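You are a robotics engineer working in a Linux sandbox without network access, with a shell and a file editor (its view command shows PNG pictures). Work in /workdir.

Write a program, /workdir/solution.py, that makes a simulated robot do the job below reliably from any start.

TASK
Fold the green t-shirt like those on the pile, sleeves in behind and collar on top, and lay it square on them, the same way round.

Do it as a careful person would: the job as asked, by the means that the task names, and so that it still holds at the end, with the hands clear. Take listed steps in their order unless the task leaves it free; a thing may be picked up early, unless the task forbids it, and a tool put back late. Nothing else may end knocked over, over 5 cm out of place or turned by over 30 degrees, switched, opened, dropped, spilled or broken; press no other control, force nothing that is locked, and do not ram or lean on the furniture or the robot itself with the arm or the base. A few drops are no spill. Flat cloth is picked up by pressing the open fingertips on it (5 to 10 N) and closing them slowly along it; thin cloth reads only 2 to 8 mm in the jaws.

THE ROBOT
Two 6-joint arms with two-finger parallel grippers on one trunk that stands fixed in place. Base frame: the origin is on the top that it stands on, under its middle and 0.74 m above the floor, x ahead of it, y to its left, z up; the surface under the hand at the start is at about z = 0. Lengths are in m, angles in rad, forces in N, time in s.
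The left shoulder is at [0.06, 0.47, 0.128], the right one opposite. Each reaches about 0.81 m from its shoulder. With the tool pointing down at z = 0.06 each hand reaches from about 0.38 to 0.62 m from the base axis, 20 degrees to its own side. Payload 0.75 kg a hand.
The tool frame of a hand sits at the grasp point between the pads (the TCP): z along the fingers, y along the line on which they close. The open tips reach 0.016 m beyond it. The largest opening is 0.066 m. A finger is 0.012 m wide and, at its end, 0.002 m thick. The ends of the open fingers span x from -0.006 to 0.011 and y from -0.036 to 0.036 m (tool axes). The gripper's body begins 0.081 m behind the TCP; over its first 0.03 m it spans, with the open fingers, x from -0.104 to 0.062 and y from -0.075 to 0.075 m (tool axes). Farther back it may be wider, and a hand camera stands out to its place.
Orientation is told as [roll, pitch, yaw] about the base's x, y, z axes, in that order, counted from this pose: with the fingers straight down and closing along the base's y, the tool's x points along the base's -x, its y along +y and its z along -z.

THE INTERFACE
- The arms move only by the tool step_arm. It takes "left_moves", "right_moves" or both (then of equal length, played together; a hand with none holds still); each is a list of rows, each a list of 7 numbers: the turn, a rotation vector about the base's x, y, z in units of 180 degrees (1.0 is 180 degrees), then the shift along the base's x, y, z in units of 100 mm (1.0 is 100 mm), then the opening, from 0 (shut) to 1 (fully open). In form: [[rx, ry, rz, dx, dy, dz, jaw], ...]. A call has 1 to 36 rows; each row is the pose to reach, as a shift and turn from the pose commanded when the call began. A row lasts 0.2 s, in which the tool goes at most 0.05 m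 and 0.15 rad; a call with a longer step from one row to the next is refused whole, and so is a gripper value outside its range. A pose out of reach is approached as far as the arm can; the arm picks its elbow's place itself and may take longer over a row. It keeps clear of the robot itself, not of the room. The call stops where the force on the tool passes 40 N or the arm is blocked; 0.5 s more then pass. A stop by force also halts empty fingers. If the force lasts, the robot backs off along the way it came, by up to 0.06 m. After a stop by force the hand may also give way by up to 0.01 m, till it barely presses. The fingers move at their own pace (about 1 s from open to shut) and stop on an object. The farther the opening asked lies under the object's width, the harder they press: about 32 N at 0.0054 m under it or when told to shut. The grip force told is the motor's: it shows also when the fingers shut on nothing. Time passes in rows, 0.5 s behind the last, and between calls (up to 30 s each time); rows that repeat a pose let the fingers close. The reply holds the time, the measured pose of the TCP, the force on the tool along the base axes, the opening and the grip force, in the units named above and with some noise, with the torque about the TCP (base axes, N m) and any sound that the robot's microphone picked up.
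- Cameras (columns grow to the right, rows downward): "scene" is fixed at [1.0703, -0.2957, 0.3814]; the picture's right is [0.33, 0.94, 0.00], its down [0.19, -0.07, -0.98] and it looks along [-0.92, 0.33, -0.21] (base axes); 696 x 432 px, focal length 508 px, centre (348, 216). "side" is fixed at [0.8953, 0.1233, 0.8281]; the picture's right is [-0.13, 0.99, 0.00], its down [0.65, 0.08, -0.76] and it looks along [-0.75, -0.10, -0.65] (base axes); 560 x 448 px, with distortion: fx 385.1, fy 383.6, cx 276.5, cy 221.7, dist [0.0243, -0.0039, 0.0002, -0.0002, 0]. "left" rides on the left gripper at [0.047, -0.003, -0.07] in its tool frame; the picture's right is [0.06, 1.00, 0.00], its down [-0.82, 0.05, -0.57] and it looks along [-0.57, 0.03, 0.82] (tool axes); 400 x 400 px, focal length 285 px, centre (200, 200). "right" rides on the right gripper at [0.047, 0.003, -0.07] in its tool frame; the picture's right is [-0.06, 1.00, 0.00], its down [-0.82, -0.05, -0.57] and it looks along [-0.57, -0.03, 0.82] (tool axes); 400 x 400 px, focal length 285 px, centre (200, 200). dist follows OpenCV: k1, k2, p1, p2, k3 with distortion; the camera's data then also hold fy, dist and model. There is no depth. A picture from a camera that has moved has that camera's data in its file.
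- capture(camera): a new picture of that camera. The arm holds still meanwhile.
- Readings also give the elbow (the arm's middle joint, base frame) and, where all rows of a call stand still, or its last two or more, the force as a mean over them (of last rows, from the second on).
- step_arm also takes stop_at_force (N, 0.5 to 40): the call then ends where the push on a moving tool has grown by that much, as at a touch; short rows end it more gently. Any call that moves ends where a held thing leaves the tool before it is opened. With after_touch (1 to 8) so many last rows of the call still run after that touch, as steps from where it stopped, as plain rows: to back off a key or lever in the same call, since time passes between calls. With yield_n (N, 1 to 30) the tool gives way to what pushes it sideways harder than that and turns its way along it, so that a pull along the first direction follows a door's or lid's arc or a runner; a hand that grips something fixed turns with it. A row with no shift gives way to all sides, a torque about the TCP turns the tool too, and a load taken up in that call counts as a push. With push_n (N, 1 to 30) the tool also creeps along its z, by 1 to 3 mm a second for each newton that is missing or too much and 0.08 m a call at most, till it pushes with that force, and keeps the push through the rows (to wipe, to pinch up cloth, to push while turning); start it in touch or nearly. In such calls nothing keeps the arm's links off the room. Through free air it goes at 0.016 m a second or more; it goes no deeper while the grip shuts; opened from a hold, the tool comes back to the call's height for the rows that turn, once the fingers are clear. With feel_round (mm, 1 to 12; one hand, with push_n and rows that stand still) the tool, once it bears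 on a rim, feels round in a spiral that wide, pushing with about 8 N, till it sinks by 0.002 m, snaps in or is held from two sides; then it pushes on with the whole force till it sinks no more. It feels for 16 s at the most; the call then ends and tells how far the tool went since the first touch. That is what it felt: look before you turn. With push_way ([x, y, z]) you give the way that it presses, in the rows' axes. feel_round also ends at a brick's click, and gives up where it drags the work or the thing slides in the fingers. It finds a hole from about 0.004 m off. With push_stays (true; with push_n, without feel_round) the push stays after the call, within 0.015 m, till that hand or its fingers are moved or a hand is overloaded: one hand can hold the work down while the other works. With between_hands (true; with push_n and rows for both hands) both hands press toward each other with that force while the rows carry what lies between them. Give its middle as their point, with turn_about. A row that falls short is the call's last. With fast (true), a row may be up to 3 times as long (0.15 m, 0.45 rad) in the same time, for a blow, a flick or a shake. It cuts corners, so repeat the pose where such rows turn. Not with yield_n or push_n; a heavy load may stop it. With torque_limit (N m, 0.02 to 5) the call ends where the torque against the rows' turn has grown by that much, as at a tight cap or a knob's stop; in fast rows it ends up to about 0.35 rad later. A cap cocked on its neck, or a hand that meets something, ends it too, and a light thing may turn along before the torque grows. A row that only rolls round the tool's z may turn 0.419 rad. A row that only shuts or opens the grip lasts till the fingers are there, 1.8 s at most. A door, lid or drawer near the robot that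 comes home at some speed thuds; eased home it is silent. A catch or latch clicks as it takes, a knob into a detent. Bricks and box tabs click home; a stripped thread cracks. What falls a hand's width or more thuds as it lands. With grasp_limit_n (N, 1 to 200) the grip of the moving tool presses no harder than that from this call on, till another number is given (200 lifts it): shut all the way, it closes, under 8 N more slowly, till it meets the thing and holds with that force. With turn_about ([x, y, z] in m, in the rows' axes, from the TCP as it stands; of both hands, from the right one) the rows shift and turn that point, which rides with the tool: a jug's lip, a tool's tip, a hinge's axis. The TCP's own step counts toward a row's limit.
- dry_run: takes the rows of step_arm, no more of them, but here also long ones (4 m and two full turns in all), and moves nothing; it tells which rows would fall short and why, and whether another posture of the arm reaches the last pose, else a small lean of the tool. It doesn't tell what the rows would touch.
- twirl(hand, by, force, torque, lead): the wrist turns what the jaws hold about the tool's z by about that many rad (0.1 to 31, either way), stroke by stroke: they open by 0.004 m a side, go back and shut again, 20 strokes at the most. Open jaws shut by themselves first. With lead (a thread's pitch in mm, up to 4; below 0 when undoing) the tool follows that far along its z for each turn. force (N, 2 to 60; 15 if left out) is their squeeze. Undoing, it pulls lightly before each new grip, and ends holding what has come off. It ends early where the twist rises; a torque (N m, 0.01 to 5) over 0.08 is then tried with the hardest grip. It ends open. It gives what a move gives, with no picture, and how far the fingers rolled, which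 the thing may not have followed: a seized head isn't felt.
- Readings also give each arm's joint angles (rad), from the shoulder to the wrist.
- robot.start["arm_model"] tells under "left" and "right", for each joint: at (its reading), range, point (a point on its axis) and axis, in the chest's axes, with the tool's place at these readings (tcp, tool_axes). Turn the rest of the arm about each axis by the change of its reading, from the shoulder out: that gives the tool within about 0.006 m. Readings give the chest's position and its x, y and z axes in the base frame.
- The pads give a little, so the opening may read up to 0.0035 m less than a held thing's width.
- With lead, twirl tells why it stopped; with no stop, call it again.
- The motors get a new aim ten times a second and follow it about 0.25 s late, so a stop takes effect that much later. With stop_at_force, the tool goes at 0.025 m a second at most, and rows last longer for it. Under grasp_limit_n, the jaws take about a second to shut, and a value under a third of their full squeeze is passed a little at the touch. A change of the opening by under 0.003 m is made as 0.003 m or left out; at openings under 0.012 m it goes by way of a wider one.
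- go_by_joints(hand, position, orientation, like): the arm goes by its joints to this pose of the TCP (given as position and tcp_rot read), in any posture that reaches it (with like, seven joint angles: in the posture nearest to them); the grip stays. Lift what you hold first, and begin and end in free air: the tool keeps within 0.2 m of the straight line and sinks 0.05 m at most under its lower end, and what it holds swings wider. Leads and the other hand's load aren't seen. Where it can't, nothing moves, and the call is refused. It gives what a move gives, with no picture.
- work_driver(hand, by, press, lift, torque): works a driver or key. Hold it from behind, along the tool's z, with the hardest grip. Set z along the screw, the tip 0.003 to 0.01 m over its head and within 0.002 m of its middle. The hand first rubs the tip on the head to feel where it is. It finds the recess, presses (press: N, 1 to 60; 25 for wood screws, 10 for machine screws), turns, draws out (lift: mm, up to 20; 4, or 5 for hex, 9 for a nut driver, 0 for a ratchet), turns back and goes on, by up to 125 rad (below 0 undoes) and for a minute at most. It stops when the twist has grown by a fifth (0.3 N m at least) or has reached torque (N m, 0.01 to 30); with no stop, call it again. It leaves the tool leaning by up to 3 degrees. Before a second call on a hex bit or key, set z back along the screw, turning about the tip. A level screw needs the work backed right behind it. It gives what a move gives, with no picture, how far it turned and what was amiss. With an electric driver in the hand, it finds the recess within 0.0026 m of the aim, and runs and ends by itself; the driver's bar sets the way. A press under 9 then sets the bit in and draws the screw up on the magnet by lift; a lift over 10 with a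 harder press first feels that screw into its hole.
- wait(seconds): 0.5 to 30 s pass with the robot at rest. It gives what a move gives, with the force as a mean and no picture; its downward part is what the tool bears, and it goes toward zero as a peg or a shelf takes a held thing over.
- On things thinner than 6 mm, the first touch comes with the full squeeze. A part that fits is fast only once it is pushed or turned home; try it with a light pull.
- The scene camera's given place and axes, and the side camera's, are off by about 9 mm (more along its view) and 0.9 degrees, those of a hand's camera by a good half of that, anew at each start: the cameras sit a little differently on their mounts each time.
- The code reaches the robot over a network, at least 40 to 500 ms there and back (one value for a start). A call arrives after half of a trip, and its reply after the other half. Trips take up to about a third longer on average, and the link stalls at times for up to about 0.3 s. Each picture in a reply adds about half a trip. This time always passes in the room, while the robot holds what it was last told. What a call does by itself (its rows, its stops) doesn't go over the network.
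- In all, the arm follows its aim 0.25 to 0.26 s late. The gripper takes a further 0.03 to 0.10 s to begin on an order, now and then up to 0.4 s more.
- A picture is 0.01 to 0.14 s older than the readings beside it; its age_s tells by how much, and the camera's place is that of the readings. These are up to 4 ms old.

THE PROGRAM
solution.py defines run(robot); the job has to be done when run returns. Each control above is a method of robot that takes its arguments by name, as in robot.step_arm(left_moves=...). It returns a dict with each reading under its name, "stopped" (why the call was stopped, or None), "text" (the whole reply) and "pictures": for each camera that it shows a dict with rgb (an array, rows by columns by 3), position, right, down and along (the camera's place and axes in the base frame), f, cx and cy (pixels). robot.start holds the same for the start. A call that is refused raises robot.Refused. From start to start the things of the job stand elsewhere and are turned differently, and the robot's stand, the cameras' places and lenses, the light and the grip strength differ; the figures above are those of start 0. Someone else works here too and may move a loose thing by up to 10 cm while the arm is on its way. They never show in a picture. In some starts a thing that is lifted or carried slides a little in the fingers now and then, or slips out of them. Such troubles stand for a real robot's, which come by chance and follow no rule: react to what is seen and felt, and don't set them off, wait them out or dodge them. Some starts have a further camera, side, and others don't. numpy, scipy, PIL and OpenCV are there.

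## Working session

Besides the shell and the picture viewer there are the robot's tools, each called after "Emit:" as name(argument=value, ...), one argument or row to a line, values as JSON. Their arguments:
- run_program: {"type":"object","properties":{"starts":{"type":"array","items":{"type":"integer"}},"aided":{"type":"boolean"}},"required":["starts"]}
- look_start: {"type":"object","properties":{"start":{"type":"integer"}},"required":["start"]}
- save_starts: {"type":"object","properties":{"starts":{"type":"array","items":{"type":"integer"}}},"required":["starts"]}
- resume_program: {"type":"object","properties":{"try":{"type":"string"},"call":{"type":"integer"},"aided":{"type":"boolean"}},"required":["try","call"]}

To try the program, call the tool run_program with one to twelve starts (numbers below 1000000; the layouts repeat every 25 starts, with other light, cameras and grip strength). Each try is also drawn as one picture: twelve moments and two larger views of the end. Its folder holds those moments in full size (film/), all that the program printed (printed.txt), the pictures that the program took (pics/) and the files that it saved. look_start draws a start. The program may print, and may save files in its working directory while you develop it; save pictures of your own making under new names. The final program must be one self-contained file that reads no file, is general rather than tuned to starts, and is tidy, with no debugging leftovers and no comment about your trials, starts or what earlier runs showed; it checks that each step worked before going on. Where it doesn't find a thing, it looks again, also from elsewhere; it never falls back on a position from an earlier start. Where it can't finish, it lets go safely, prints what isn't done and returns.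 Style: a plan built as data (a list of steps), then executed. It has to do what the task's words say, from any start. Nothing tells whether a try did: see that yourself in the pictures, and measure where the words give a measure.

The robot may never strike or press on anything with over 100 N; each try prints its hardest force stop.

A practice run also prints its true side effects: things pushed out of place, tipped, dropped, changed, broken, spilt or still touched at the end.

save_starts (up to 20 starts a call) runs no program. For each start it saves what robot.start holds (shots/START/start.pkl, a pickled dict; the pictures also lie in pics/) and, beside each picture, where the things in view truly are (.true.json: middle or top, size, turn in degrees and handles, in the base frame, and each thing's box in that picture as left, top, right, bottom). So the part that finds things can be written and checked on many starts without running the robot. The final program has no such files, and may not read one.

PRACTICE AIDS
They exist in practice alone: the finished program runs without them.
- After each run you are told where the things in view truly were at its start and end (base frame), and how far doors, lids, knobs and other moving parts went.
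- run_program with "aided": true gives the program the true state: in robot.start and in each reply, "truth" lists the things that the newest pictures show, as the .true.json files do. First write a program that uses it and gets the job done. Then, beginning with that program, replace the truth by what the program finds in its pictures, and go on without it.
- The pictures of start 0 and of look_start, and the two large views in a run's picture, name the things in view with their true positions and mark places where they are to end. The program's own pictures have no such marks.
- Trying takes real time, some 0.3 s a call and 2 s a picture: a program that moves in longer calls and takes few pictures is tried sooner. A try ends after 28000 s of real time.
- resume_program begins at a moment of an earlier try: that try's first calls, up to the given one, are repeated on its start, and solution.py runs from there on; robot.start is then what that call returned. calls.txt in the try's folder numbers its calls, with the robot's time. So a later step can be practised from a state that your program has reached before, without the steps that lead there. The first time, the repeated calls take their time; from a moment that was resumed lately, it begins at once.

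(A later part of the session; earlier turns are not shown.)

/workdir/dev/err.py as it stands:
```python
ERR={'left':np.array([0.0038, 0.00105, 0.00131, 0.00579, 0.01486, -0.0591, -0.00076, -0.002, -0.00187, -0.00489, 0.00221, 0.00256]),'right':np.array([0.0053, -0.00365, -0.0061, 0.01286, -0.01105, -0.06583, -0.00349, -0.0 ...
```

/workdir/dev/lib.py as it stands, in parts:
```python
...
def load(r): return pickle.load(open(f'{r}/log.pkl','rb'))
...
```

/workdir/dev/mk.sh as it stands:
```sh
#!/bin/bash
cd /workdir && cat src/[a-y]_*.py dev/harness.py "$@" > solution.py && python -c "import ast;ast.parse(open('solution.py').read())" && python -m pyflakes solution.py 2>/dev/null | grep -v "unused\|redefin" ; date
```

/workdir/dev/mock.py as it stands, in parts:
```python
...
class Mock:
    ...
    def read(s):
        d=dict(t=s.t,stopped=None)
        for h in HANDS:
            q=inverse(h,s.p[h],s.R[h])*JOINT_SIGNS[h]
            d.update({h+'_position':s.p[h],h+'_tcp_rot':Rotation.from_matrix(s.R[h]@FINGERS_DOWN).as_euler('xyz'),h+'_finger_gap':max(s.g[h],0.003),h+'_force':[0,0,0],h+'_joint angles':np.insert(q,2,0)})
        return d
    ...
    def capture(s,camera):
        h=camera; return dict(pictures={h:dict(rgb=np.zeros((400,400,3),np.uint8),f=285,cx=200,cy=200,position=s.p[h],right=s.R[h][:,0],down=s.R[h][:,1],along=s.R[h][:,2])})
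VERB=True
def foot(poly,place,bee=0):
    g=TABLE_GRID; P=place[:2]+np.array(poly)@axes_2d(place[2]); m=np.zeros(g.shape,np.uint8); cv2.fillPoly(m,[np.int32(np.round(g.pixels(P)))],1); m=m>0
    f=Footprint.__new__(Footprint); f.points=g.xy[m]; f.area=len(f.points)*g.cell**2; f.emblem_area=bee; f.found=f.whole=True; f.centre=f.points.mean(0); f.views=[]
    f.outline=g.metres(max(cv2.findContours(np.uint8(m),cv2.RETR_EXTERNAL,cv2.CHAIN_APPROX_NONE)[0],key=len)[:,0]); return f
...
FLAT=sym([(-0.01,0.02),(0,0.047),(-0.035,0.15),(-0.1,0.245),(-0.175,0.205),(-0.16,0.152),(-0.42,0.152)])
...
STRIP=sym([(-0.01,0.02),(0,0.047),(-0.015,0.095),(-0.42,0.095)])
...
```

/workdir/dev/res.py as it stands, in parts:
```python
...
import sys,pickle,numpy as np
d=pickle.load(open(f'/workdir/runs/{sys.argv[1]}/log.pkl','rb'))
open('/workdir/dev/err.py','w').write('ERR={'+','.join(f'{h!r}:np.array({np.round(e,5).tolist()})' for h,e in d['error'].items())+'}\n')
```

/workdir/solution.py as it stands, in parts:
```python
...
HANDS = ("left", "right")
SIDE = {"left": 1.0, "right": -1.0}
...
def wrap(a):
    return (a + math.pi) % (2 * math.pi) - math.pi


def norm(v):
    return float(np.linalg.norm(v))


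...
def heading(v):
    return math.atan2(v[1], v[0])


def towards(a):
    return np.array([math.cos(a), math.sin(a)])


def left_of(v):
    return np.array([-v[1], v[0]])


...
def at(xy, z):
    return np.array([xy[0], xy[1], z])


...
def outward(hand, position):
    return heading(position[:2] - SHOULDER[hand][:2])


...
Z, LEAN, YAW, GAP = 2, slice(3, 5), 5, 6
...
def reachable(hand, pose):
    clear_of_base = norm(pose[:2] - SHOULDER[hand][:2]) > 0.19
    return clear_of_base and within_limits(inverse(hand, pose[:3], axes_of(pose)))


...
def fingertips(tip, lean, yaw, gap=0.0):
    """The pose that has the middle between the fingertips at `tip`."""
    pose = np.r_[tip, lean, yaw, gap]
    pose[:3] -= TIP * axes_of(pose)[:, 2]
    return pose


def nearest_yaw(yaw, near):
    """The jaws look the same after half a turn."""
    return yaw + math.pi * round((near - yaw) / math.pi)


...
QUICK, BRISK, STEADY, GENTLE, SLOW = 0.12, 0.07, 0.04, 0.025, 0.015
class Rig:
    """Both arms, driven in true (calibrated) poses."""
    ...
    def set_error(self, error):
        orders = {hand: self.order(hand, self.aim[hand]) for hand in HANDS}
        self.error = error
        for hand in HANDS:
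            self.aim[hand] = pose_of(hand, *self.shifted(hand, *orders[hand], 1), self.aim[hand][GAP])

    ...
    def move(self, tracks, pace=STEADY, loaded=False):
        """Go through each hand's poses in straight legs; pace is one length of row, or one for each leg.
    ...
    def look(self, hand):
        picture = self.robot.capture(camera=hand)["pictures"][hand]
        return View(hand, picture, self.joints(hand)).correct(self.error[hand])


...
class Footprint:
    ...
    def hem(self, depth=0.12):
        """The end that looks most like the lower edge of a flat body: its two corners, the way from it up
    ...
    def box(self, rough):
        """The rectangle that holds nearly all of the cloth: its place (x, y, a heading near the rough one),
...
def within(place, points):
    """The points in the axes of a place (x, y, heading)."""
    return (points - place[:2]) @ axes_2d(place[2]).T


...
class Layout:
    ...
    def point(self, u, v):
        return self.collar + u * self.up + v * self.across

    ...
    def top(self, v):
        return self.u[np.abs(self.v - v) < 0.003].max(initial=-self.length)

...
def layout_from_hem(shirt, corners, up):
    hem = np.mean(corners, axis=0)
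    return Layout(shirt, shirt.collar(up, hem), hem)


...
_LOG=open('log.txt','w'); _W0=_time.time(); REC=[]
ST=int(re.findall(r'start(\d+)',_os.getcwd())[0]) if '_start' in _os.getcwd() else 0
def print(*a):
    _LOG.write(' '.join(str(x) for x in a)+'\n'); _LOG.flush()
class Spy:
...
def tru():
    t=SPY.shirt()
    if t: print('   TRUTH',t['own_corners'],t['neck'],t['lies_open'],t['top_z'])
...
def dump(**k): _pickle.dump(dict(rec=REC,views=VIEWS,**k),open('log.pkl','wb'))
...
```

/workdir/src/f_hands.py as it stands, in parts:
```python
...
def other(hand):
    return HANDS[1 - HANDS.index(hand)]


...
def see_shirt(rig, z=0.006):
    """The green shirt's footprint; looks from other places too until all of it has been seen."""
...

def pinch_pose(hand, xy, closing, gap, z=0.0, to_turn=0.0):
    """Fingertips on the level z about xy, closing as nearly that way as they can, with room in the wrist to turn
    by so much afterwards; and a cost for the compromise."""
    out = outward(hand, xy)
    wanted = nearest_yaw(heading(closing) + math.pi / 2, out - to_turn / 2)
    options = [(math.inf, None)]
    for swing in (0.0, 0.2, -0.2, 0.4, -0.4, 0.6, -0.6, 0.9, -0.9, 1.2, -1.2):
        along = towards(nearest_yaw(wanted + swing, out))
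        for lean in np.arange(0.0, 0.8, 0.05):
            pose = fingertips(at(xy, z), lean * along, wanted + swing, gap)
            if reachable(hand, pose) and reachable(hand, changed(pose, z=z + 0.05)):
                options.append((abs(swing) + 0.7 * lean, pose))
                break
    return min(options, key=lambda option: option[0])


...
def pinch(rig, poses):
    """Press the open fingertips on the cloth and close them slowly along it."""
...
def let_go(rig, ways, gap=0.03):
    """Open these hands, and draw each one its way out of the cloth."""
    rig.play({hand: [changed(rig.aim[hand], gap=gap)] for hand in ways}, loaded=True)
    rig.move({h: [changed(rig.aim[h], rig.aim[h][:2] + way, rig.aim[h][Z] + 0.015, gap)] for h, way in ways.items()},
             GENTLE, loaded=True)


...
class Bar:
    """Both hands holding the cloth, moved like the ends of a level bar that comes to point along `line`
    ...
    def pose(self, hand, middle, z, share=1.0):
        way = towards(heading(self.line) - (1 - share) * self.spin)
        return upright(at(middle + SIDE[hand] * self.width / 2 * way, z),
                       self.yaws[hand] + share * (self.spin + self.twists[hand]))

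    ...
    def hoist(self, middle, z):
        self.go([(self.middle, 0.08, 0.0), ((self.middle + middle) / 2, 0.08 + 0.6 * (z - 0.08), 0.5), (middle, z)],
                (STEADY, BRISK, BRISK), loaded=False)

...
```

View /workdir/tmp/a.jpg

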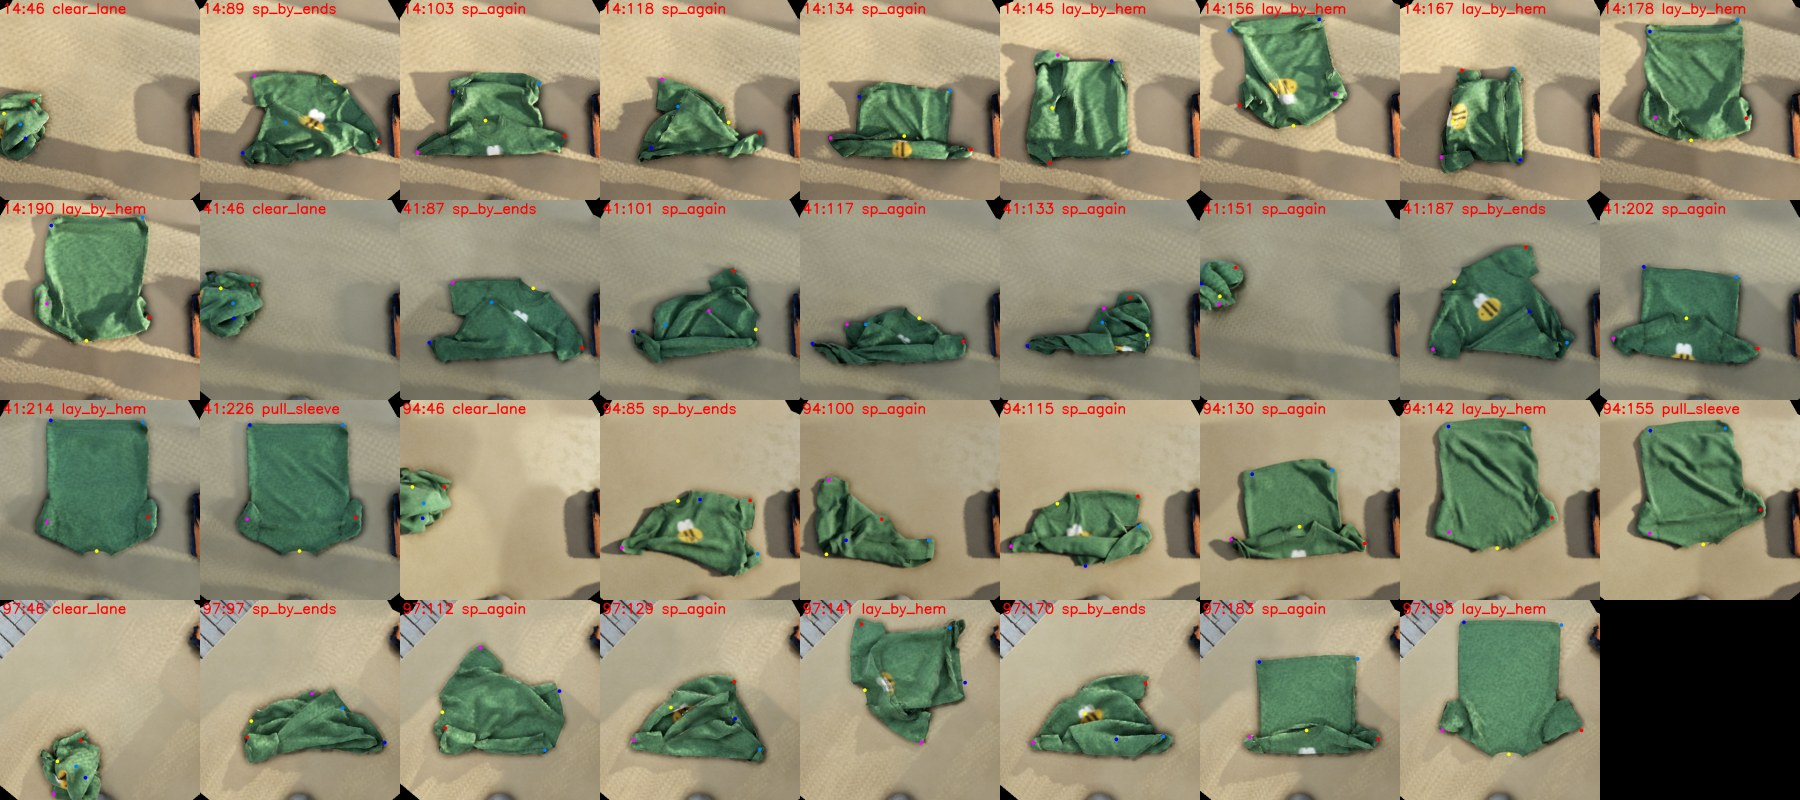

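```bash
cd /workdir && for a in 97:195 94:142 41:214 3:99 3:111 3:88; do s=${a%:*}; n=${a#*:}; echo $a $(sed -n "${n}p" runs/019_start$s/calls.txt); done; for s in 33 60 62 92 9 68; do echo "== $s"; grep "^SHIRT" runs/019_start$s/log.txt | cut -c1-90 | awk '$9<0.11' | head -4; done; cat dev/r4.py | head -40; cat dev/mockrun.py dev/mock.py
```

```text
97:195 195 396.1 s capture
94:142 142 301.1 s capture
41:214 214 463.6 s capture
3:99 99 192.6 s capture
3:111 111 223.1 s capture
3:88 88 165.1 s capture
== 33
SHIRT #101 t=209.0 area 0.096 bee 0.0000 misfit 0.042 L 0.283 up -3.13 hem [0.475 0.002] r
SHIRT #112 t=239.1 area 0.097 bee 0.0032 misfit 0.102 L 0.377 up 0.04 hem [ 0.136 -0.009] 
SHIRT #123 t=267.8 area 0.078 bee 0.0000 misfit 0.108 L 0.295 up -0.31 hem [ 0.207 -0.039]
SHIRT #135 t=298.4 area 0.114 bee 0.0000 misfit 0.089 L 0.365 up -1.45 hem [0.257 0.188] r
== 60
SHIRT #84 t=134.2 area 0.076 bee 0.0000 misfit 0.091 L 0.215 up 3.06 hem [0.399 0.096] rea
SHIRT #95 t=160.5 area 0.107 bee 0.0000 misfit 0.103 L 0.365 up -0.11 hem [0.128 0.059] re
SHIRT #107 t=187.8 area 0.120 bee 0.0000 misfit 0.047 L 0.372 up -0.17 hem [0.133 0.013] r
SHIRT #119 t=214.6 area 0.122 bee 0.0000 misfit 0.051 L 0.376 up -0.11 hem [0.128 0.007] r
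== 62
SHIRT #159 t=359.1 area 0.085 bee 0.0000 misfit 0.035 L 0.254 up -3.09 hem [0.432 0.012] r
SHIRT #170 t=392.4 area 0.116 bee 0.0036 misfit 0.079 L 0.383 up 0.01 hem [ 0.127 -0.002] 
SHIRT #181 t=421.9 area 0.087 bee 0.0000 misfit 0.056 L 0.289 up -1.55 hem [0.349 0.079] r
SHIRT #193 t=461.6 area 0.128 bee 0.0000 misfit 0.073 L 0.414 up -0.04 hem [0.102 0.039] r
== 92
SHIRT #106 t=173.1 area 0.095 bee 0.0000 misfit 0.035 L 0.271 up 3.02 hem [0.454 0.044] re
SHIRT #117 t=198.4 area 0.097 bee 0.0035 misfit 0.066 L 0.371 up -0.01 hem [0.136 0.014] r
SHIRT #128 t=222.1 area 0.076 bee 0.0000 misfit 0.047 L 0.274 up -0.13 hem [ 0.199 -0.028]
SHIRT #140 t=248.6 area 0.134 bee 0.0000 misfit 0.056 L 0.395 up -1.46 hem [0.267 0.201] r
== 9
SHIRT #146 t=273.8 area 0.084 bee 0.0020 misfit 0.073 L 0.315 up 0.12 hem [0.201 0.027] re
SHIRT #169 t=327.3 area 0.102 bee 0.0000 misfit 0.046 L 0.342 up -2.79 hem [0.466 0.064] r
SHIRT #180 t=353.1 area 0.108 bee 0.0035 misfit 0.103 L 0.367 up -0.00 hem [ 0.134 -0.009]
SHIRT #270 t=548.8 area 0.093 bee 0.0000 misfit 0.073 L 0.280 up -3.08 hem [0.467 0.01 ] r
== 68
SHIRT #117 t=214.3 area 0.088 bee 0.0000 misfit 0.095 L 0.275 up -2.94 hem [ 0.448 -0.002]
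SHIRT #129 t=247.1 area 0.123 bee 0.0031 misfit 0.078 L 0.376 up 3.07 hem [0.601 0.028] re
SHIRT #140 t=271.9 area 0.085 bee 0.0013 misfit 0.081 L 0.255 up 1.43 hem [ 0.32  -0.071] 
SHIRT #173 t=354.4 area 0.094 bee 0.0033 misfit 0.085 L 0.284 up -1.50 hem [0.344 0.209] r
def corner(f,d): return f.outline[np.argmax(f.outline@d)]
def pilec(spy): return np.array([t['centre'][:2] for t in spy.truth if 'folded' in t['name']][0])
def run(robot):
    spy=Spy(robot); rig=Rig(spy); rig.set_error(ERR)
    try:
        f=Footprint([rig.look(h) for h in HANDS])
        up=np.array([1.0,0]); ac=left_of(up)
        sh={h:corner(f,up+1.5*SIDE[h]*ac) for h in HANDS}; he={h:corner(f,-up+SIDE[h]*ac) for h in HANDS}; print(sh,he)
        def T(h,xy,z,ly,roll=0.0,gap=0.0,lx=0.0):
            p=tool(h,at(xy,z),ac,lx*up-SIDE[h]*ly*ac,gap,0.0); p[YAW]-=SIDE[h]*roll; return p
        def go(L,pace): return rig.move({h:[p[h] for p in L] for h in HANDS},pace,loaded=True)
        A={h:sh[h]-0.012*up-SIDE[h]*0.008*ac for h in HANDS}
        uf=0.532-0.215-0.005
        B={h:np.array([2*uf-A[h][0],A[h][1]]) for h in HANDS}
        print(pinch(rig,{h:T(h,A[h],0.004,0.25,gap=0.04) for h in HANDS}))
        r=(A['left'][0]+A['right'][0])/2-uf
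        def way(*L): return [{h:T(h,A[h]+t*(B[h]-A[h]),0.02+k*0.85*r,ly,roll) for h in HANDS} for t,k,ly,roll in L]
        go(way((0.05,0.25,0.55,0.5),(0.15,0.55,0.8,1.2),(0.3,0.85,0.8,1.9),(0.5,1.0,0.8,2.3)),0.04); spy.capture(camera='scene')
        go(way((0.75,0.72,0.7,2.6),(0.93,0.3,0.55,2.8),(1.0,0.02,0.5,2.8)),0.03); spy.capture(camera='scene')
        let_go(rig,HANDS,0.025)
        rig.move({h:[changed(rig.aim[h],xy=rig.aim[h][:2]+SIDE[h]*0.035*ac,z=rig.aim[h][Z]+0.025)] for h in HANDS},0.02)
        f=survey(rig); tru(spy); spy.capture(camera='scene')
        U=f.outline@up; V=f.outline@ac; u1=np.percentile(U,92); u0=U.min(); near=np.abs(U-u1+0.025)<0.008; vs={'left':V[near].max(),'right':V[near].min()}
        ym=(vs['left']+vs['right'])/2; print('package',u0,u1,vs)
        park(rig,'right'); C=np.array([0.307,0.483]); G=np.array([u1+0.02+0.1145,ym])
        push_pile(rig,'left',C,-ac,0.0945,0.2); C=C-0.2*ac
        push_pile(rig,'left',C,up,0.1145-0.012,G[0]-C[0]); C=find_pile([close_look(rig,'left',np.array([G[0]-0.02,C[1]]),0.04)]); print(C); C=C[:2]
        push_pile(rig,'left',C,-ac,0.0945,C[1]-G[1]); f=survey(rig); piles(spy); C=find_pile(f.views); print(C); C=C[:2]
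        A={h:np.array([u1-0.018,vs[h]-SIDE[h]*0.012]) for h in HANDS}
        print(pinch(rig,{h:T(h,A[h],0.005,0.25,gap=0.045) for h in HANDS}))
        D=np.array([C[0]+(u1-u0)/2-u1,C[1]-ym])
        def way(*L): return [{h:T(h,A[h]+t*D,z,ly) for h in HANDS} for t,z,ly in L]
        go(way((0.0,0.06,0.5),(0.1,0.1,0.7),(0.45,0.13,0.8)),0.02); spy.capture(camera='scene')
        go(way((0.8,0.11,0.8)),0.02); spy.capture(camera='scene')
        go(way((1.0,0.06,0.7)),0.02); spy.capture(camera='scene')
        let_go(rig,HANDS,0.025)
        rig.move({h:[changed(rig.aim[h],xy=rig.aim[h][:2]+SIDE[h]*0.035*ac,z=rig.aim[h][Z]+0.025)] for h in HANDS},0.02)
        rise(rig,HANDS,0.17); park(rig,'right')
        close_look(rig,'left',C-0.05*up,0.05); tru(spy); piles(spy); spy.capture(camera='scene')
    finally: print(_time.ctime()); dump(error=ERR,skip=0)
import os,sys; os.chdir('/workdir/tmp')
src=open('/workdir/dev/mock.py').read().split('\n',1)[1]
exec(open('/workdir/solution.py').read()); exec(src); VERB=False
F=int(sys.argv[1]); HOME=np.array([0.407,0.483,3.16]) if F==2 else np.array([0.343,-0.433,0.02]); STATE=dict(pile=HOME)
def tour(rig): return []
def calibrate(v): return {h:np.zeros(12) for h in HANDS},500
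def pilefoot(pl):
    f=foot(PARCEL,pl,0.003); f.emblem=(pl[:2]-0.03*towards(pl[2]))[None]; return f
_fp=first_push
def first_push(*a): STATE['pile']=_fp(*a); return STATE['pile']
_FP=Footprint
def scene():
    lay=JOB.lay; place=np.r_[lay.hem+0.41*lay.up,heading(lay.up)]; t=TAG[0]; STATE[t]=STATE.get(t,0)+1
    if t in('clear_lane',): return foot(PARCEL,np.r_[0.3,0,0.5])
    if t=='spread_by_ends': return foot(sym([(0.1,0.02),(-0.1,0.22)]),np.r_[0.33,0,0.1])
    if t=='spread_again': return foot(FLAT,place,0.003)
    if t=='lay_by_hem': return foot(BUNCH,place) if STATE[t]>1 else foot(FLAT,np.r_[JOB.sideways.hem+0.41*JOB.sideways.up,heading(JOB.sideways.up)])
    if t in('pull_sleeves',): return foot(FLAT,place)
    if t.startswith('fold_') and t!='fold_in_half':
        STATE['f']=STATE.get('f',0)+1; return foot(FLAT if STATE['f']<3 else STRIP,place)
    return pilefoot(np.r_[lay.hem+0.09*lay.up,heading(-lay.up)])
def FP(views,z=0.006,colours=(GREEN,)):
    if ORANGE in colours or z>0.04: return pilefoot(STATE['pile']+[0.018*(TAG[0]=='see_stack'),0,0])
    return scene() if len(views)>1 else foot(PARCEL,np.r_[0.33,0,0.5])
class Footprint(_FP):
    def __new__(cls,*a,**k): return FP(*a,**k) if a else object.__new__(_FP)
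run(Mock())
exec(open('/workdir/dev/lib.py').read())
class Refused(Exception): pass
class Mock:
    Refused=Refused
    def __init__(s):
        s.p={h:home(h)[:3] for h in HANDS}; s.R={h:FINGERS_DOWN.copy() for h in HANDS}; s.g={h:0.066 for h in HANDS}; s.t=0; s.start=s.read(); s.log=[]
    def read(s):
        d=dict(t=s.t,stopped=None)
        for h in HANDS:
            q=inverse(h,s.p[h],s.R[h])*JOINT_SIGNS[h]
            d.update({h+'_position':s.p[h],h+'_tcp_rot':Rotation.from_matrix(s.R[h]@FINGERS_DOWN).as_euler('xyz'),h+'_finger_gap':max(s.g[h],0.003),h+'_force':[0,0,0],h+'_joint angles':np.insert(q,2,0)})
        return d
    def step_arm(s,fast=False,**k):
        n=0; P={}
        for h in HANDS:
            if h+'_moves' in k:
                r=np.array(k[h+'_moves']); n=len(r); assert n<=36
                p0,R0=s.p[h],s.R[h]; P[h]=[]
                for row in r:
                    p=p0+row[3:6]/10; R=turn(row[:3]*math.pi)@R0
                    assert norm(p-s.p[h])<=0.05*(3 if fast else 1)+1e-6 and norm(turn_of(R@s.R[h].T))<=0.15*(3 if fast else 1)+1e-6,(norm(p-s.p[h]),norm(turn_of(R@s.R[h].T)))
                    q=inverse(h,p,R)
                    if not (np.all(q>JOINT_LOW-0.03) and np.all(q<JOINT_HIGH+0.03)) or norm(forward(h,q)[0]-p)>0.002: print('   LIMIT',h,p,q)
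                    s.p[h],s.R[h],s.g[h]=p,R,row[6]*0.066
        s.t+=0.2*n+0.7
        if VERB: print(f'  t={s.t:.1f} n={n}',*[f'{h[0]} {pose_of(h,s.p[h],s.R[h],s.g[h])}' for h in P])
        return s.read()
    def capture(s,camera):
        h=camera; return dict(pictures={h:dict(rgb=np.zeros((400,400,3),np.uint8),f=285,cx=200,cy=200,position=s.p[h],right=s.R[h][:,0],down=s.R[h][:,1],along=s.R[h][:,2])})
VERB=True
def foot(poly,place,bee=0):
    g=TABLE_GRID; P=place[:2]+np.array(poly)@axes_2d(place[2]); m=np.zeros(g.shape,np.uint8); cv2.fillPoly(m,[np.int32(np.round(g.pixels(P)))],1); m=m>0
    f=Footprint.__new__(Footprint); f.points=g.xy[m]; f.area=len(f.points)*g.cell**2; f.emblem_area=bee; f.found=f.whole=True; f.centre=f.points.mean(0); f.views=[]
    f.outline=g.metres(max(cv2.findContours(np.uint8(m),cv2.RETR_EXTERNAL,cv2.CHAIN_APPROX_NONE)[0],key=len)[:,0]); return f
def sym(half): return half+[(u,-v) for u,v in half[::-1]]
FLAT=sym([(-0.01,0.02),(0,0.047),(-0.035,0.15),(-0.1,0.245),(-0.175,0.205),(-0.16,0.152),(-0.42,0.152)])
BUNCH=sym([(-0.01,0.02),(0,0.047),(-0.05,0.14),(-0.12,0.2),(-0.175,0.19),(-0.16,0.152),(-0.42,0.152)])
STRIP=sym([(-0.01,0.02),(0,0.047),(-0.015,0.095),(-0.42,0.095)])
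PARCEL=sym([(0.112,0.095),(-0.112,0.095)])
```

```bash
cd /workdir && grep -n "PUSH\|SEEN\|SLABS\|STACK\|setback\|TEXT\|>> return" runs/019_start3/log.txt | cut -c1-220 | tail -70
```

```text
348:SEEN [0.312 0.489 3.197] miss [-0.001  0.001]
349:   SLABS [([0.307, 0.483, 0.031], 91.0), ([0.309, 0.48, 0.01], 89.0)]
361:PUSH left lean 0.13 [0.282 0.616] [0.325 0.294]
365:SEEN [ 0.404  0.229 -2.499] miss [0.007 0.007]
366:   SLABS [([0.396, 0.22, 0.031], 124.0), ([0.391, 0.228, 0.01], 124.0)]
376:PUSH left lean 0.12 [0.357 0.355] [0.514 0.104]
380:SEEN [0.468 0.013 3.041] miss [-0.004  0.006]
381:   SLABS [([0.456, 0.006, 0.031], 82.0), ([0.452, 0.02, 0.01], 80.0)]
412:STACK off 0.03441813459029544 box (array([0.446, 0.027, 3.041]), array([0.103, 0.107]), np.float64(0.02123502570590856)) pile [0.468 0.013 3.041]
414:   SLABS [([0.456, 0.006, 0.031], 82.0), ([0.452, 0.02, 0.01], 80.0)]
436:      TEXT ['left hand out of reach, approached as far as the arm can: row 13 (row 13: the arm is stretched; short by 0.005 m and 0.052 rad)']
446:STACK off 0.02354116347778651 box (array([0.455, 0.018, 3.041]), array([0.104, 0.107]), np.float64(0.014718660268513512)) pile [0.468 0.013 3.041]
448:   SLABS [([0.467, -0.004, 0.031], 80.0), ([0.463, 0.009, 0.01], 78.0)]
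470:      TEXT ['left hand out of reach, approached as far as the arm can: row 13 (row 13: the arm is stretched; short by 0.005 m and 0.052 rad)']
480:STACK off 0.030607074091309167 box (array([0.464, 0.01 , 2.901]), array([0.105, 0.108]), np.float64(0.013721033946882052)) pile [0.468 0.013 3.041]
482:   SLABS [([0.471, -0.011, 0.031], 77.0), ([0.468, 0.001, 0.01], 75.0)]
484:>> return_pile
490:SEEN [0.472 0.009 2.846] miss [ 0.004 -0.004]
491:   SLABS [([0.471, -0.011, 0.031], 77.0), ([0.468, 0.001, 0.01], 75.0)]
501:PUSH left lean 0.14 [0.476 0.142] [0.423 0.009]
521:SEEN [ 0.463 -0.09  -3.14 ] miss [0.007 0.   ]
522:   SLABS [([0.463, -0.105, 0.031], 93.0), ([0.454, -0.095, 0.01], 92.0)]
532:PUSH right lean 0.75 [ 0.463 -0.223] [0.463 0.087]
540:SEEN [0.495 0.179 3.091] miss [ 0.032 -0.011]
541:   SLABS [([0.498, 0.157, 0.032], 84.0), ([0.481, 0.08, 0.01], 84.0)]
551:PUSH left lean -0.15 [0.478 0.044] [0.479 0.134]
557:SEEN [0.499 0.216 2.92 ] miss [-0.001 -0.023]
558:   SLABS [([0.501, 0.194, 0.031], 77.0), ([0.474, 0.119, 0.01], 77.0)]
568:PUSH left lean -0.04 [0.491 0.08 ] [0.541 0.402]
574:SEEN [ 0.52   0.493 -3.136] miss [ 0.03  -0.003]
575:   SLABS [([0.528, 0.47, 0.028], 90.0)]
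585:PUSH left lean 0.14 [0.554 0.622] [0.567 0.48 ]
589:SEEN [ 0.5    0.397 -3.513] miss [-0.007  0.003]
590:   SLABS [([0.501, 0.371, 0.031], 69.0), ([0.512, 0.331, 0.01], 74.0)]
600:PUSH left lean -0.14 [0.654 0.361] [0.43  0.456]
604:SEEN [ 0.276  0.42  -3.142] miss [-0.028 -0.014]
605:   SLABS [([0.282, 0.397, 0.031], 91.0), ([0.311, 0.361, 0.01], 99.0)]
615:PUSH left lean 0.15 [0.311 0.549] [0.322 0.452]
619:SEEN [ 0.264  0.363 -3.368] miss [-0.007  0.002]
620:   SLABS [([0.266, 0.338, 0.031], 78.0), ([0.301, 0.323, 0.01], 94.0)]
630:PUSH left lean 0.15 [0.213 0.242] [0.223 0.303]
634:SEEN [ 0.282  0.396 -3.481] miss [0.01  0.004]
635:   SLABS [([0.284, 0.371, 0.031], 72.0), ([0.317, 0.352, 0.01], 89.0)]
642:      TEXT ['stopped in row 5 (left hand): the force on the tool passed its limit at 42 N (the readings are from after the stop); the commanded pose is now the mea']
647:PUSH left lean 0.14 [0.263 0.266] [0.332 0.389]
653:SEEN [ 0.291  0.411 -3.427] miss [-0.021 -0.078]
654:   SLABS [([0.293, 0.385, 0.031], 73.0), ([0.326, 0.366, 0.01], 90.0)]
661:      TEXT ['stopped in row 5 (left hand): the force on the tool passed its limit at 40 N (the readings are from after the stop); the commanded pose is now the mea']
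666:PUSH left lean 0.15 [0.28 0.28] [0.333 0.389]
672:SEEN [ 0.296  0.422 -3.408] miss [-0.016 -0.067]
673:   SLABS [([0.299, 0.397, 0.031], 74.0), ([0.331, 0.377, 0.01], 91.0)]
680:      TEXT ['stopped in row 5 (left hand): the force on the tool passed its limit at 40 N (the readings are from after the stop); the commanded pose is now the mea']
685:PUSH left lean 0.15 [0.293 0.289] [0.339 0.389]
691:SEEN [ 0.301  0.435 -3.367] miss [-0.011 -0.054]
692:   SLABS [([0.304, 0.409, 0.031], 76.0), ([0.337, 0.389, 0.01], 93.0)]
699:      TEXT ['stopped in row 5 (left hand): the force on the tool passed its limit at 40 N (the readings are from after the stop); the commanded pose is now the mea']
704:PUSH left lean 0.15 [0.304 0.302] [0.339 0.388]
710:SEEN [ 0.304  0.441 -3.387] miss [-0.008 -0.048]
711:   SLABS [([0.307, 0.416, 0.031], 77.0), ([0.34, 0.396, 0.01], 94.0)]
713:setback in 'slide the pile back to its place': the pile does not go where it is pushed
718:   SLABS [([0.307, 0.416, 0.031], 77.0), ([0.34, 0.396, 0.01], 94.0)]
```

```bash
cd /workdir && mkdir -p old/v019 && cp src/*.py old/v019/ && python - <<'E'
import pickle,numpy as np,glob,re
out={}
for r in glob.glob('runs/019_start*'):
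    d=pickle.load(open(r+'/log.pkl','rb')); out[int(re.findall(r'start(\d+)',r)[0])]={h:np.round(e,5).tolist() for h,e in d['error'].items()}
open('dev/err.py','w').write('ERRS='+repr(out)+'\n')
E
python - <<'E'
import re
p='/workdir/src/f_hands.py'; s=open(p).read()
s=s.replace('''def pinch_pose(hand, xy, closing, gap, z=0.0, to_turn=0.0):''','''def pinch_pose(hand, xy, closing, gap, z=0.0, to_turn=0.0):''')
open(p,'w').write(s)
E
cat > dev/r5.py <<'E'
def shot(): SPY.capture(camera='scene')
def top_of(l,v): return l.top(v)
def bottom_of(l,v): return l.u[np.abs(l.v-v)<0.003].min(initial=0.0)
def bar_pose(bar,hand,middle,z,lean):
    p=bar.pose(hand,middle,z); p[LEAN]=lean-SIDE[hand]*bar.inward*bar.line; return p
def bar_go(bar,stops,pace): bar.rig.move({h:[bar_pose(bar,h,*s) for s in stops] for h in HANDS},pace,True)
def sides(rig,l,side,P):
    far='right' if side>0 else 'left'
    axis=towards(-side*0.17); centre=np.array([0.355,-0.05*side]); d=-side*left_of(axis)
    sv=SIDE[far]*np.sign(l.across[1]); v=sv*P['crease']
    ends=sorted([l.point(top_of(l,v)-0.014,v),l.point(bottom_of(l,v)+0.014,v)],key=lambda p:-p[0])
    spots=dict(zip((far,other(far)),ends)); print('spots',spots)
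    line=axis*SIDE[far]; spin=wrap(heading(line)-heading(spots['left']-spots['right']))
    pinch(rig,{h:pinch_pose(h,spots[h],l.across,0.04,0.0,spin)[1] for h in HANDS}); shot()
    bar=Bar(rig,line); bar.inward=0.0; print('width',bar.width,norm(ends[0]-ends[1])); bar.width=norm(ends[0]-ends[1])+P['taut']
    bar.hoist(centre+0.08*d,0.38); shot()
    o=np.zeros(2)
    bar_go(bar,[(centre+0.08*d,0.35,o),(centre-0.08*d,P['zrev']+0.01,o),(centre-0.11*d,P['zrev'],o)],STEADY); shot()
    bar_go(bar,[(centre-0.01*d,0.11,o-0.1*d)],GENTLE); shot()
    bar_go(bar,[(centre+0.07*d,0.035,-0.3*d),(centre+0.09*d,0.025,-0.3*d)],GENTLE); shot()
    let_go(rig,{h:0.035*d for h in HANDS},0.035)
    return axis
def half(rig,strip,up,goal,level,P):
    place,hf,ex=strip.box(heading(up)); up=towards(place[2]); ac=left_of(up); print('STRIP',place,hf*2,ex)
    u,v=within(place,strip.outline).T; cu=u.max()-0.222; near=np.abs(u-cu)<0.015; poses={}
    line=left_of(towards(goal[2]))*np.sign(math.cos(goal[2])); spin=wrap(goal[2]-place[2])
    for h in HANDS:
        s=SIDE[h]*np.sign(ac[1]); spot=place[:2]+cu*up+s*((s*v[near]).max()-0.018)*ac
        yaw=nearest_yaw(heading(up)+math.pi/2,outward(h,spot)-spin/2)
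        poses[h]=next(p for p in (fingertips(at(spot,0.004),-s*k*ac,yaw,0.045) for k in np.arange(0.25,1.0,0.05)) if reachable(h,p))
    pinch(rig,poses); shot()
    bar=Bar(rig,line); bar.inward=0.3; bar.width+=P['taut2']; m=-towards(goal[2]); o=np.zeros(2)
    bar_go(bar,[(bar.middle,0.08,o),(bar.middle,level+0.27,o)],STEADY); shot()
    bar_go(bar,[(goal[:2]-0.13*m,level+0.27,o),(goal[:2]-0.125*m,level+0.23,o)],STEADY); shot()
    bar_go(bar,[(goal[:2]-0.01*m,level+0.125,-0.1*m)],GENTLE); shot()
    bar_go(bar,[(goal[:2]+0.085*m,level+0.04,-0.4*m),(goal[:2]+0.11*m,level+0.028,-0.4*m)],GENTLE); shot()
    let_go(rig,{h:0.035*m for h in HANDS},0.035)
def run(robot):
    spy=Spy(robot); rig=Rig(spy); rig.set_error({h:np.array(e) for h,e in ERRS[ST].items()})
    try:
        f=Footprint([rig.look(h) for h in HANDS]); l=layout_from_hem(f,*f.hem()[:2]); print('L',l.length,l.collar,l.hem)
        side=1 if ST%25 in (0,1,3,4,5,8,10,11,12,17,21,6,9,24) else -1
        P=dict(crease=0.088,taut=0.005,zrev=0.185,taut2=0.003)
        TAG[0]='sides'; axis=sides(rig,l,side,P); f=see_shirt(rig); tru(); shot()
        up=axis*np.sign(axis@l.up)
        TAG[0]='half'; half(rig,f,up,np.r_[0.33,0.0,heading(up)],0.0,P); f=see_shirt(rig,0.015); tru(); shot(); print('PARCEL',f.box(heading(up)))
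    except Exception:
        import traceback; print('CRASH',traceback.format_exc())
    finally: print(_time.ctime()); dump(error=rig.error,skip=0)
E
dev/mk.sh dev/err.py dev/r5.py
cat > dev/mock2.py <<'E'
import os,sys; os.chdir('/workdir/tmp')
src=open('/workdir/dev/mock.py').read().split('\n',1)[1]
exec(open('/workdir/solution.py').read()); exec(src); VERB=False
ST=int(sys.argv[1]); F=int(sys.argv[2]); ERRS[ST]={h:[0]*12 for h in HANDS}
place=np.r_[0.17,0,3.14] if F==1 else np.r_[0.56,0,0.0]
def Footprint_(views,z=0.006):
    side=1 if ST==3 else -1
    if TAG[0]=='': return foot(FLAT,place)
    a=-side*0.17+(math.pi if F==1 else 0)
    return foot(STRIP,np.r_[np.array([0.355,-0.05*side])+0.21*towards(a),a])
_FP=Footprint
class Footprint(_FP):
    def __new__(cls,*a,**k): return Footprint_(*a,**k) if a else object.__new__(_FP)
run(Mock())
E
python dev/mock2.py 94 1; grep -v "^  #" tmp/log.txt | cut -c1-200; python dev/mock2.py 3 2; grep -c LIMIT tmp/log.txt; grep CRASH -A8 tmp/log.txt
```

```text
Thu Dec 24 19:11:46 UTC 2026
L 0.4198948618092666 [0.17 0.  ] [0.59 0.  ]
spots {'left': array([0.576, 0.088]), 'right': array([0.198, 0.088])}
       off(mm) l [ 0. -0. -0.] aim [0.571 0.088 0.05  0.35  0.    0.    0.04 ] r [ 0. -0. -0.] aim [0.198 0.088 0.051 0.    0.    0.    0.04 ]
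       off(mm) l [ 0.  0. -0.] aim [0.571 0.088 0.019 0.35  0.    0.    0.04 ] r [ 0. -0.  0.] aim [0.198 0.088 0.02  0.    0.    0.    0.04 ]
       off(mm) l [ 0.  0. -0.] aim [0.571 0.088 0.019 0.35  0.    0.    0.   ] r [ 0. -0.  0.] aim [0.198 0.088 0.02  0.    0.    0.    0.   ]
CRASH Traceback (most recent call last):
  File "<string>", line 1501, in run
  File "<string>", line 1471, in sides
  File "<string>", line 1458, in shot
  File "<string>", line 1415, in call
  File "<string>", line 28, in capture
KeyError: 'scene'

Thu Dec 24 19:11:47 2026
0
CRASH Traceback (most recent call last):
  File "<string>", line 1501, in run
  File "<string>", line 1471, in sides
  File "<string>", line 1458, in shot
  File "<string>", line 1415, in call
  File "<string>", line 28, in capture
KeyError: 'scene'

Thu Dec 24 19:11:47 2026
```

```bash
cd /workdir && sed -i 's/^        h=camera; return dict/        if camera not in HANDS: return {}\n        h=camera; return dict/' dev/mock.py && python dev/mock2.py 94 1; grep -v "^  #" tmp/log.txt | sed 's/\[ *-\?0\. *-\?0\. *-\?0\.\] aim//g' | cut -c1-200; python dev/mock2.py 3 2;  grep -v "^  #" tmp/log.txt | sed 's/\[ *-\?0\. *-\?0\. *-\?0\.\] aim//g' | cut -c1-200
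```

```text
L 0.4198948618092666 [0.17 0.  ] [0.59 0.  ]
spots {'left': array([0.576, 0.088]), 'right': array([0.198, 0.088])}
       off(mm) l  [0.571 0.088 0.05  0.35  0.    0.    0.04 ] r  [0.198 0.088 0.051 0.    0.    0.    0.04 ]
       off(mm) l  [0.571 0.088 0.019 0.35  0.    0.    0.04 ] r  [0.198 0.088 0.02  0.    0.    0.    0.04 ]
       off(mm) l  [0.571 0.088 0.019 0.35  0.    0.    0.   ] r  [0.198 0.088 0.02  0.    0.    0.    0.   ]
width 0.3725136350807128 0.378
       off(mm) l  [ 0.53   0.161  0.38   0.577 -0.379  0.17   0.   ] r  [0.153 0.096 0.38  0.118 0.72  0.17  0.   ]
       off(mm) l  [ 0.562 -0.026  0.185  0.569 -0.562  0.17   0.   ] r  [ 0.185 -0.091  0.185  0.     0.     0.17   0.   ]
       off(mm) l  [ 0.545  0.073  0.11   0.187 -0.238  0.17   0.   ] r  [ 0.168  0.008  0.11   0.017 -0.099  0.17   0.   ]
       off(mm) l  [ 0.529  0.171  0.025  0.051 -0.296  0.17   0.   ] r  [ 0.151  0.106  0.025  0.093 -0.029  0.17   0.   ]
       off(mm) l  [ 0.529  0.171  0.025  0.051 -0.296  0.17   0.035] r  [ 0.151  0.106  0.025  0.093 -0.029  0.17   0.035]
       off(mm) l  [ 0.523  0.206  0.04   0.051 -0.296  0.17   0.035] r  [0.145 0.141 0.04  0.118 0.149 0.17  0.035]
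       off(mm) l  [ 0.523  0.206  0.13   0.051 -0.296  0.17   0.035] r  [0.145 0.141 0.13  0.133 0.258 0.17  0.035]
       off(mm) l  [ 0.343  0.163  0.487  0.527 -0.528 -3.714  0.066] r  [ 0.343 -0.163  0.487  0.527  0.528  3.714  0.066]
STRIP [ 0.359  0.051 -2.972] [0.415 0.191] 0.0066589767897103636
       off(mm) l  [ 0.353  0.133  0.055  0.042 -0.246 -1.401  0.045] r  [ 0.38  -0.028  0.055 -0.042  0.246  1.741  0.045]
       off(mm) l  [ 0.353  0.133  0.024  0.042 -0.246 -1.401  0.045] r  [ 0.38  -0.028  0.024 -0.042  0.246  1.741  0.045]
       off(mm) l  [ 0.353  0.133  0.024  0.042 -0.246 -1.401  0.   ] r  [ 0.38  -0.028  0.024 -0.042  0.246  1.741  0.   ]
       off(mm) l  [ 0.352  0.134  0.27   0.051 -0.296 -1.401  0.   ] r  [ 0.381 -0.03   0.27  -0.021  0.336  1.741  0.   ]
       off(mm) l  [ 0.193  0.061  0.23   0.051 -0.296 -1.401  0.   ] r  [ 0.221 -0.103  0.23  -0.051  0.296  1.741  0.   ]
       off(mm) l  [ 0.306  0.08   0.125 -0.048 -0.313 -1.401  0.   ] r  [ 0.334 -0.084  0.125 -0.149  0.279  1.741  0.   ]
       off(mm) l  [ 0.424  0.101  0.028 -0.343 -0.363 -1.401  0.   ] r  [ 0.453 -0.063  0.028 -0.41   0.264  1.741  0.   ]
       off(mm) l  [ 0.424  0.101  0.028 -0.343 -0.363 -1.401  0.035] r  [ 0.453 -0.063  0.028 -0.41   0.264  1.741  0.035]
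       off(mm) l  [ 0.459  0.107  0.043 -0.343 -0.363 -1.401  0.035] r  [ 0.487 -0.058  0.043 -0.281  0.389  1.741  0.035]
       off(mm) l  [ 0.459  0.107  0.13  -0.343 -0.363 -1.401  0.035] r  [ 0.487 -0.058  0.13  -0.209  0.459  1.741  0.035]
       off(mm) l  [ 0.343  0.163  0.487  0.527 -0.528 -3.714  0.066] r  [ 0.343 -0.163  0.487  0.527  0.528  3.714  0.066]
PARCEL (array([ 0.359,  0.051, -2.972]), array([0.207, 0.096]), np.float64(0.0066589767897103636))
Thu Dec 24 19:11:56 2026
L 0.41932493336026383 [ 0.559 -0.   ] [0.14 0.  ]
spots {'right': array([ 0.534, -0.088]), 'left': array([ 0.154, -0.088])}
       off(mm) l  [ 0.154 -0.088  0.051  0.     0.    -0.001  0.04 ] r  [ 0.532 -0.088  0.051  0.158  0.006 -0.001  0.04 ]
       off(mm) l  [ 0.154 -0.088  0.02   0.     0.    -0.001  0.04 ] r  [ 0.532 -0.088  0.02   0.15  -0.    -0.001  0.04 ]
       off(mm) l  [ 0.154 -0.088  0.02   0.     0.    -0.001  0.   ] r  [ 0.532 -0.088  0.02   0.15  -0.    -0.001  0.   ]
width 0.37760883446660465 0.3799998445861821
       off(mm) l  [ 0.152 -0.096  0.38   0.117 -0.721 -0.17   0.   ] r  [ 0.531 -0.161  0.38   0.577  0.378 -0.17   0.   ]
       off(mm) l  [ 0.184  0.091  0.185  0.     0.    -0.17   0.   ] r  [ 0.563  0.026  0.185  0.577  0.568 -0.17   0.   ]
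       off(mm) l  [ 0.167 -0.008  0.11   0.017  0.099 -0.17   0.   ] r  [ 0.546 -0.073  0.11   0.187  0.238 -0.17   0.   ]
       off(mm) l  [ 0.15  -0.106  0.025  0.092  0.029 -0.17   0.   ] r  [ 0.529 -0.171  0.025  0.051  0.296 -0.17   0.   ]
       off(mm) l  [ 0.15  -0.106  0.025  0.092  0.029 -0.17   0.035] r  [ 0.529 -0.171  0.025  0.051  0.296 -0.17   0.035]
       off(mm) l  [ 0.144 -0.141  0.04   0.117 -0.149 -0.17   0.035] r  [ 0.524 -0.206  0.04   0.051  0.296 -0.17   0.035]
       off(mm) l  [ 0.144 -0.141  0.13   0.132 -0.258 -0.17   0.035] r  [ 0.524 -0.206  0.13   0.051  0.296 -0.17   0.035]
       off(mm) l  [ 0.343  0.163  0.487  0.527 -0.528 -3.714  0.066] r  [ 0.343 -0.163  0.487  0.527  0.528  3.714  0.066]
STRIP [ 0.351 -0.049 -0.17 ] [0.414 0.192] 0.00673291477967336
       off(mm) l  [ 0.357  0.033  0.055 -0.042 -0.246 -1.741  0.045] r  [ 0.33  -0.128  0.055  0.042  0.246  1.401  0.045]
       off(mm) l  [ 0.357  0.033  0.024 -0.042 -0.246 -1.741  0.045] r  [ 0.33  -0.128  0.024  0.042  0.246  1.401  0.045]
       off(mm) l  [ 0.357  0.033  0.024 -0.042 -0.246 -1.741  0.   ] r  [ 0.33  -0.128  0.024  0.042  0.246  1.401  0.   ]
       off(mm) l  [ 0.358  0.034  0.27  -0.051 -0.296 -1.741  0.   ] r  [ 0.329 -0.13   0.27   0.051  0.296  1.401  0.   ]
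       off(mm) l  [ 0.467  0.061  0.23   0.041 -0.388 -1.741  0.   ] r  [ 0.439 -0.103  0.23   0.051  0.296  1.401  0.   ]
       off(mm) l  [ 0.354  0.08   0.125  0.048 -0.313 -1.741  0.   ] r  [ 0.326 -0.084  0.125  0.149  0.279  1.401  0.   ]
       off(mm) l  [ 0.236  0.101  0.028  0.343 -0.363 -1.741  0.   ] r  [ 0.207 -0.063  0.028  0.445  0.228  1.401  0.   ]
       off(mm) l  [ 0.236  0.101  0.028  0.343 -0.363 -1.741  0.035] r  [ 0.207 -0.063  0.028  0.445  0.228  1.401  0.035]
       off(mm) l  [ 0.201  0.107  0.043  0.343 -0.363 -1.741  0.035] r  [ 0.173 -0.058  0.043  0.445  0.228  1.401  0.035]
       off(mm) l  [ 0.201  0.107  0.13   0.343 -0.363 -1.741  0.035] r  [ 0.173 -0.058  0.13   0.445  0.228  1.401  0.035]
       off(mm) l  [ 0.343  0.163  0.487  0.527 -0.528 -3.714  0.066] r  [ 0.343 -0.163  0.487  0.527  0.528  3.714  0.066]
PARCEL (array([ 0.351, -0.049, -0.17 ]), array([0.207, 0.096]), np.float64(0.00673291477967336))
Thu Dec 24 19:11:57 2026
```

Emit:
resume_program(
  try="019_start94",
  call=142,
  aided=true,
)

```text
start 94: the program ran to its end; ended at 347 s after 25 calls; force stops 1, the hardest at 40 N; side effects: none; picture: runs/020_start94/film.png
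truly, at the start (base frame, m): green t-shirt middle [0.35, 0.258, 0.029], its own corners (two of the hem, then the upper outer ends) [[0.302, 0.248, 0.001], [0.35, 0.245, 0.001], [0.402, 0.179, 0.002], [0.332, 0.36, 0.005]], the middle of its top edge [0.402, 0.28, 0.002], 22% lying open; folded t-shirt middle [0.293, -0.383, 0.031], turned -89.0 degrees; folded t-shirt middle [0.291, -0.38, 0.01], turned -91.0 degrees
truly, at the end (base frame, m): green t-shirt middle [0.329, 0.037, 0.011], its own corners (two of the hem, then the upper outer ends) [[0.546, 0.101, 0.002], [0.544, 0.053, 0.002], [0.251, 0.082, 0.001], [0.222, 0.001, 0.014]], the middle of its top edge [0.146, 0.012, 0.014], 46% lying open; folded t-shirt middle [0.291, -0.38, 0.01], turned -91.0 degrees; folded t-shirt middle [0.293, -0.383, 0.031], turned -89.0 degrees
```

Emit:
resume_program(
  try="019_start3",
  call=111,
  aided=true,
)

```text
start 3: the program ran to its end; ended at 271 s after 24 calls; force stops 0; side effects: bee shirt is still touched; picture: runs/021_start3/film.png
truly, at the start (base frame, m): green t-shirt middle [0.324, -0.153, 0.029], its own corners (two of the hem, then the upper outer ends) [[0.372, -0.141, 0.001], [0.324, -0.14, 0.001], [0.27, -0.075, 0.002], [0.345, -0.254, 0.005]], the middle of its top edge [0.273, -0.176, 0.002], 21% lying open; folded t-shirt middle [0.307, 0.483, 0.031], turned 91.0 degrees; folded t-shirt middle [0.309, 0.48, 0.01], turned 89.0 degrees
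truly, at the end (base frame, m): green t-shirt middle [0.368, -0.078, 0.01], its own corners (two of the hem, then the upper outer ends) [[0.131, -0.086, 0.002], [0.188, -0.017, 0.002], [0.471, -0.14, 0.008], [0.472, -0.034, 0.005]], the middle of its top edge [0.556, -0.118, 0.002], 45% lying open
```

```bash
cd /workdir; ls runs | tail -3; for r in $(ls runs | tail -2); do tail -1 runs/$r/log.txt; done
```

```text
019_start97
020_start94
021_start3
Thu Dec 24 19:30:25 2026
Thu Dec 24 19:43:57 2026
```

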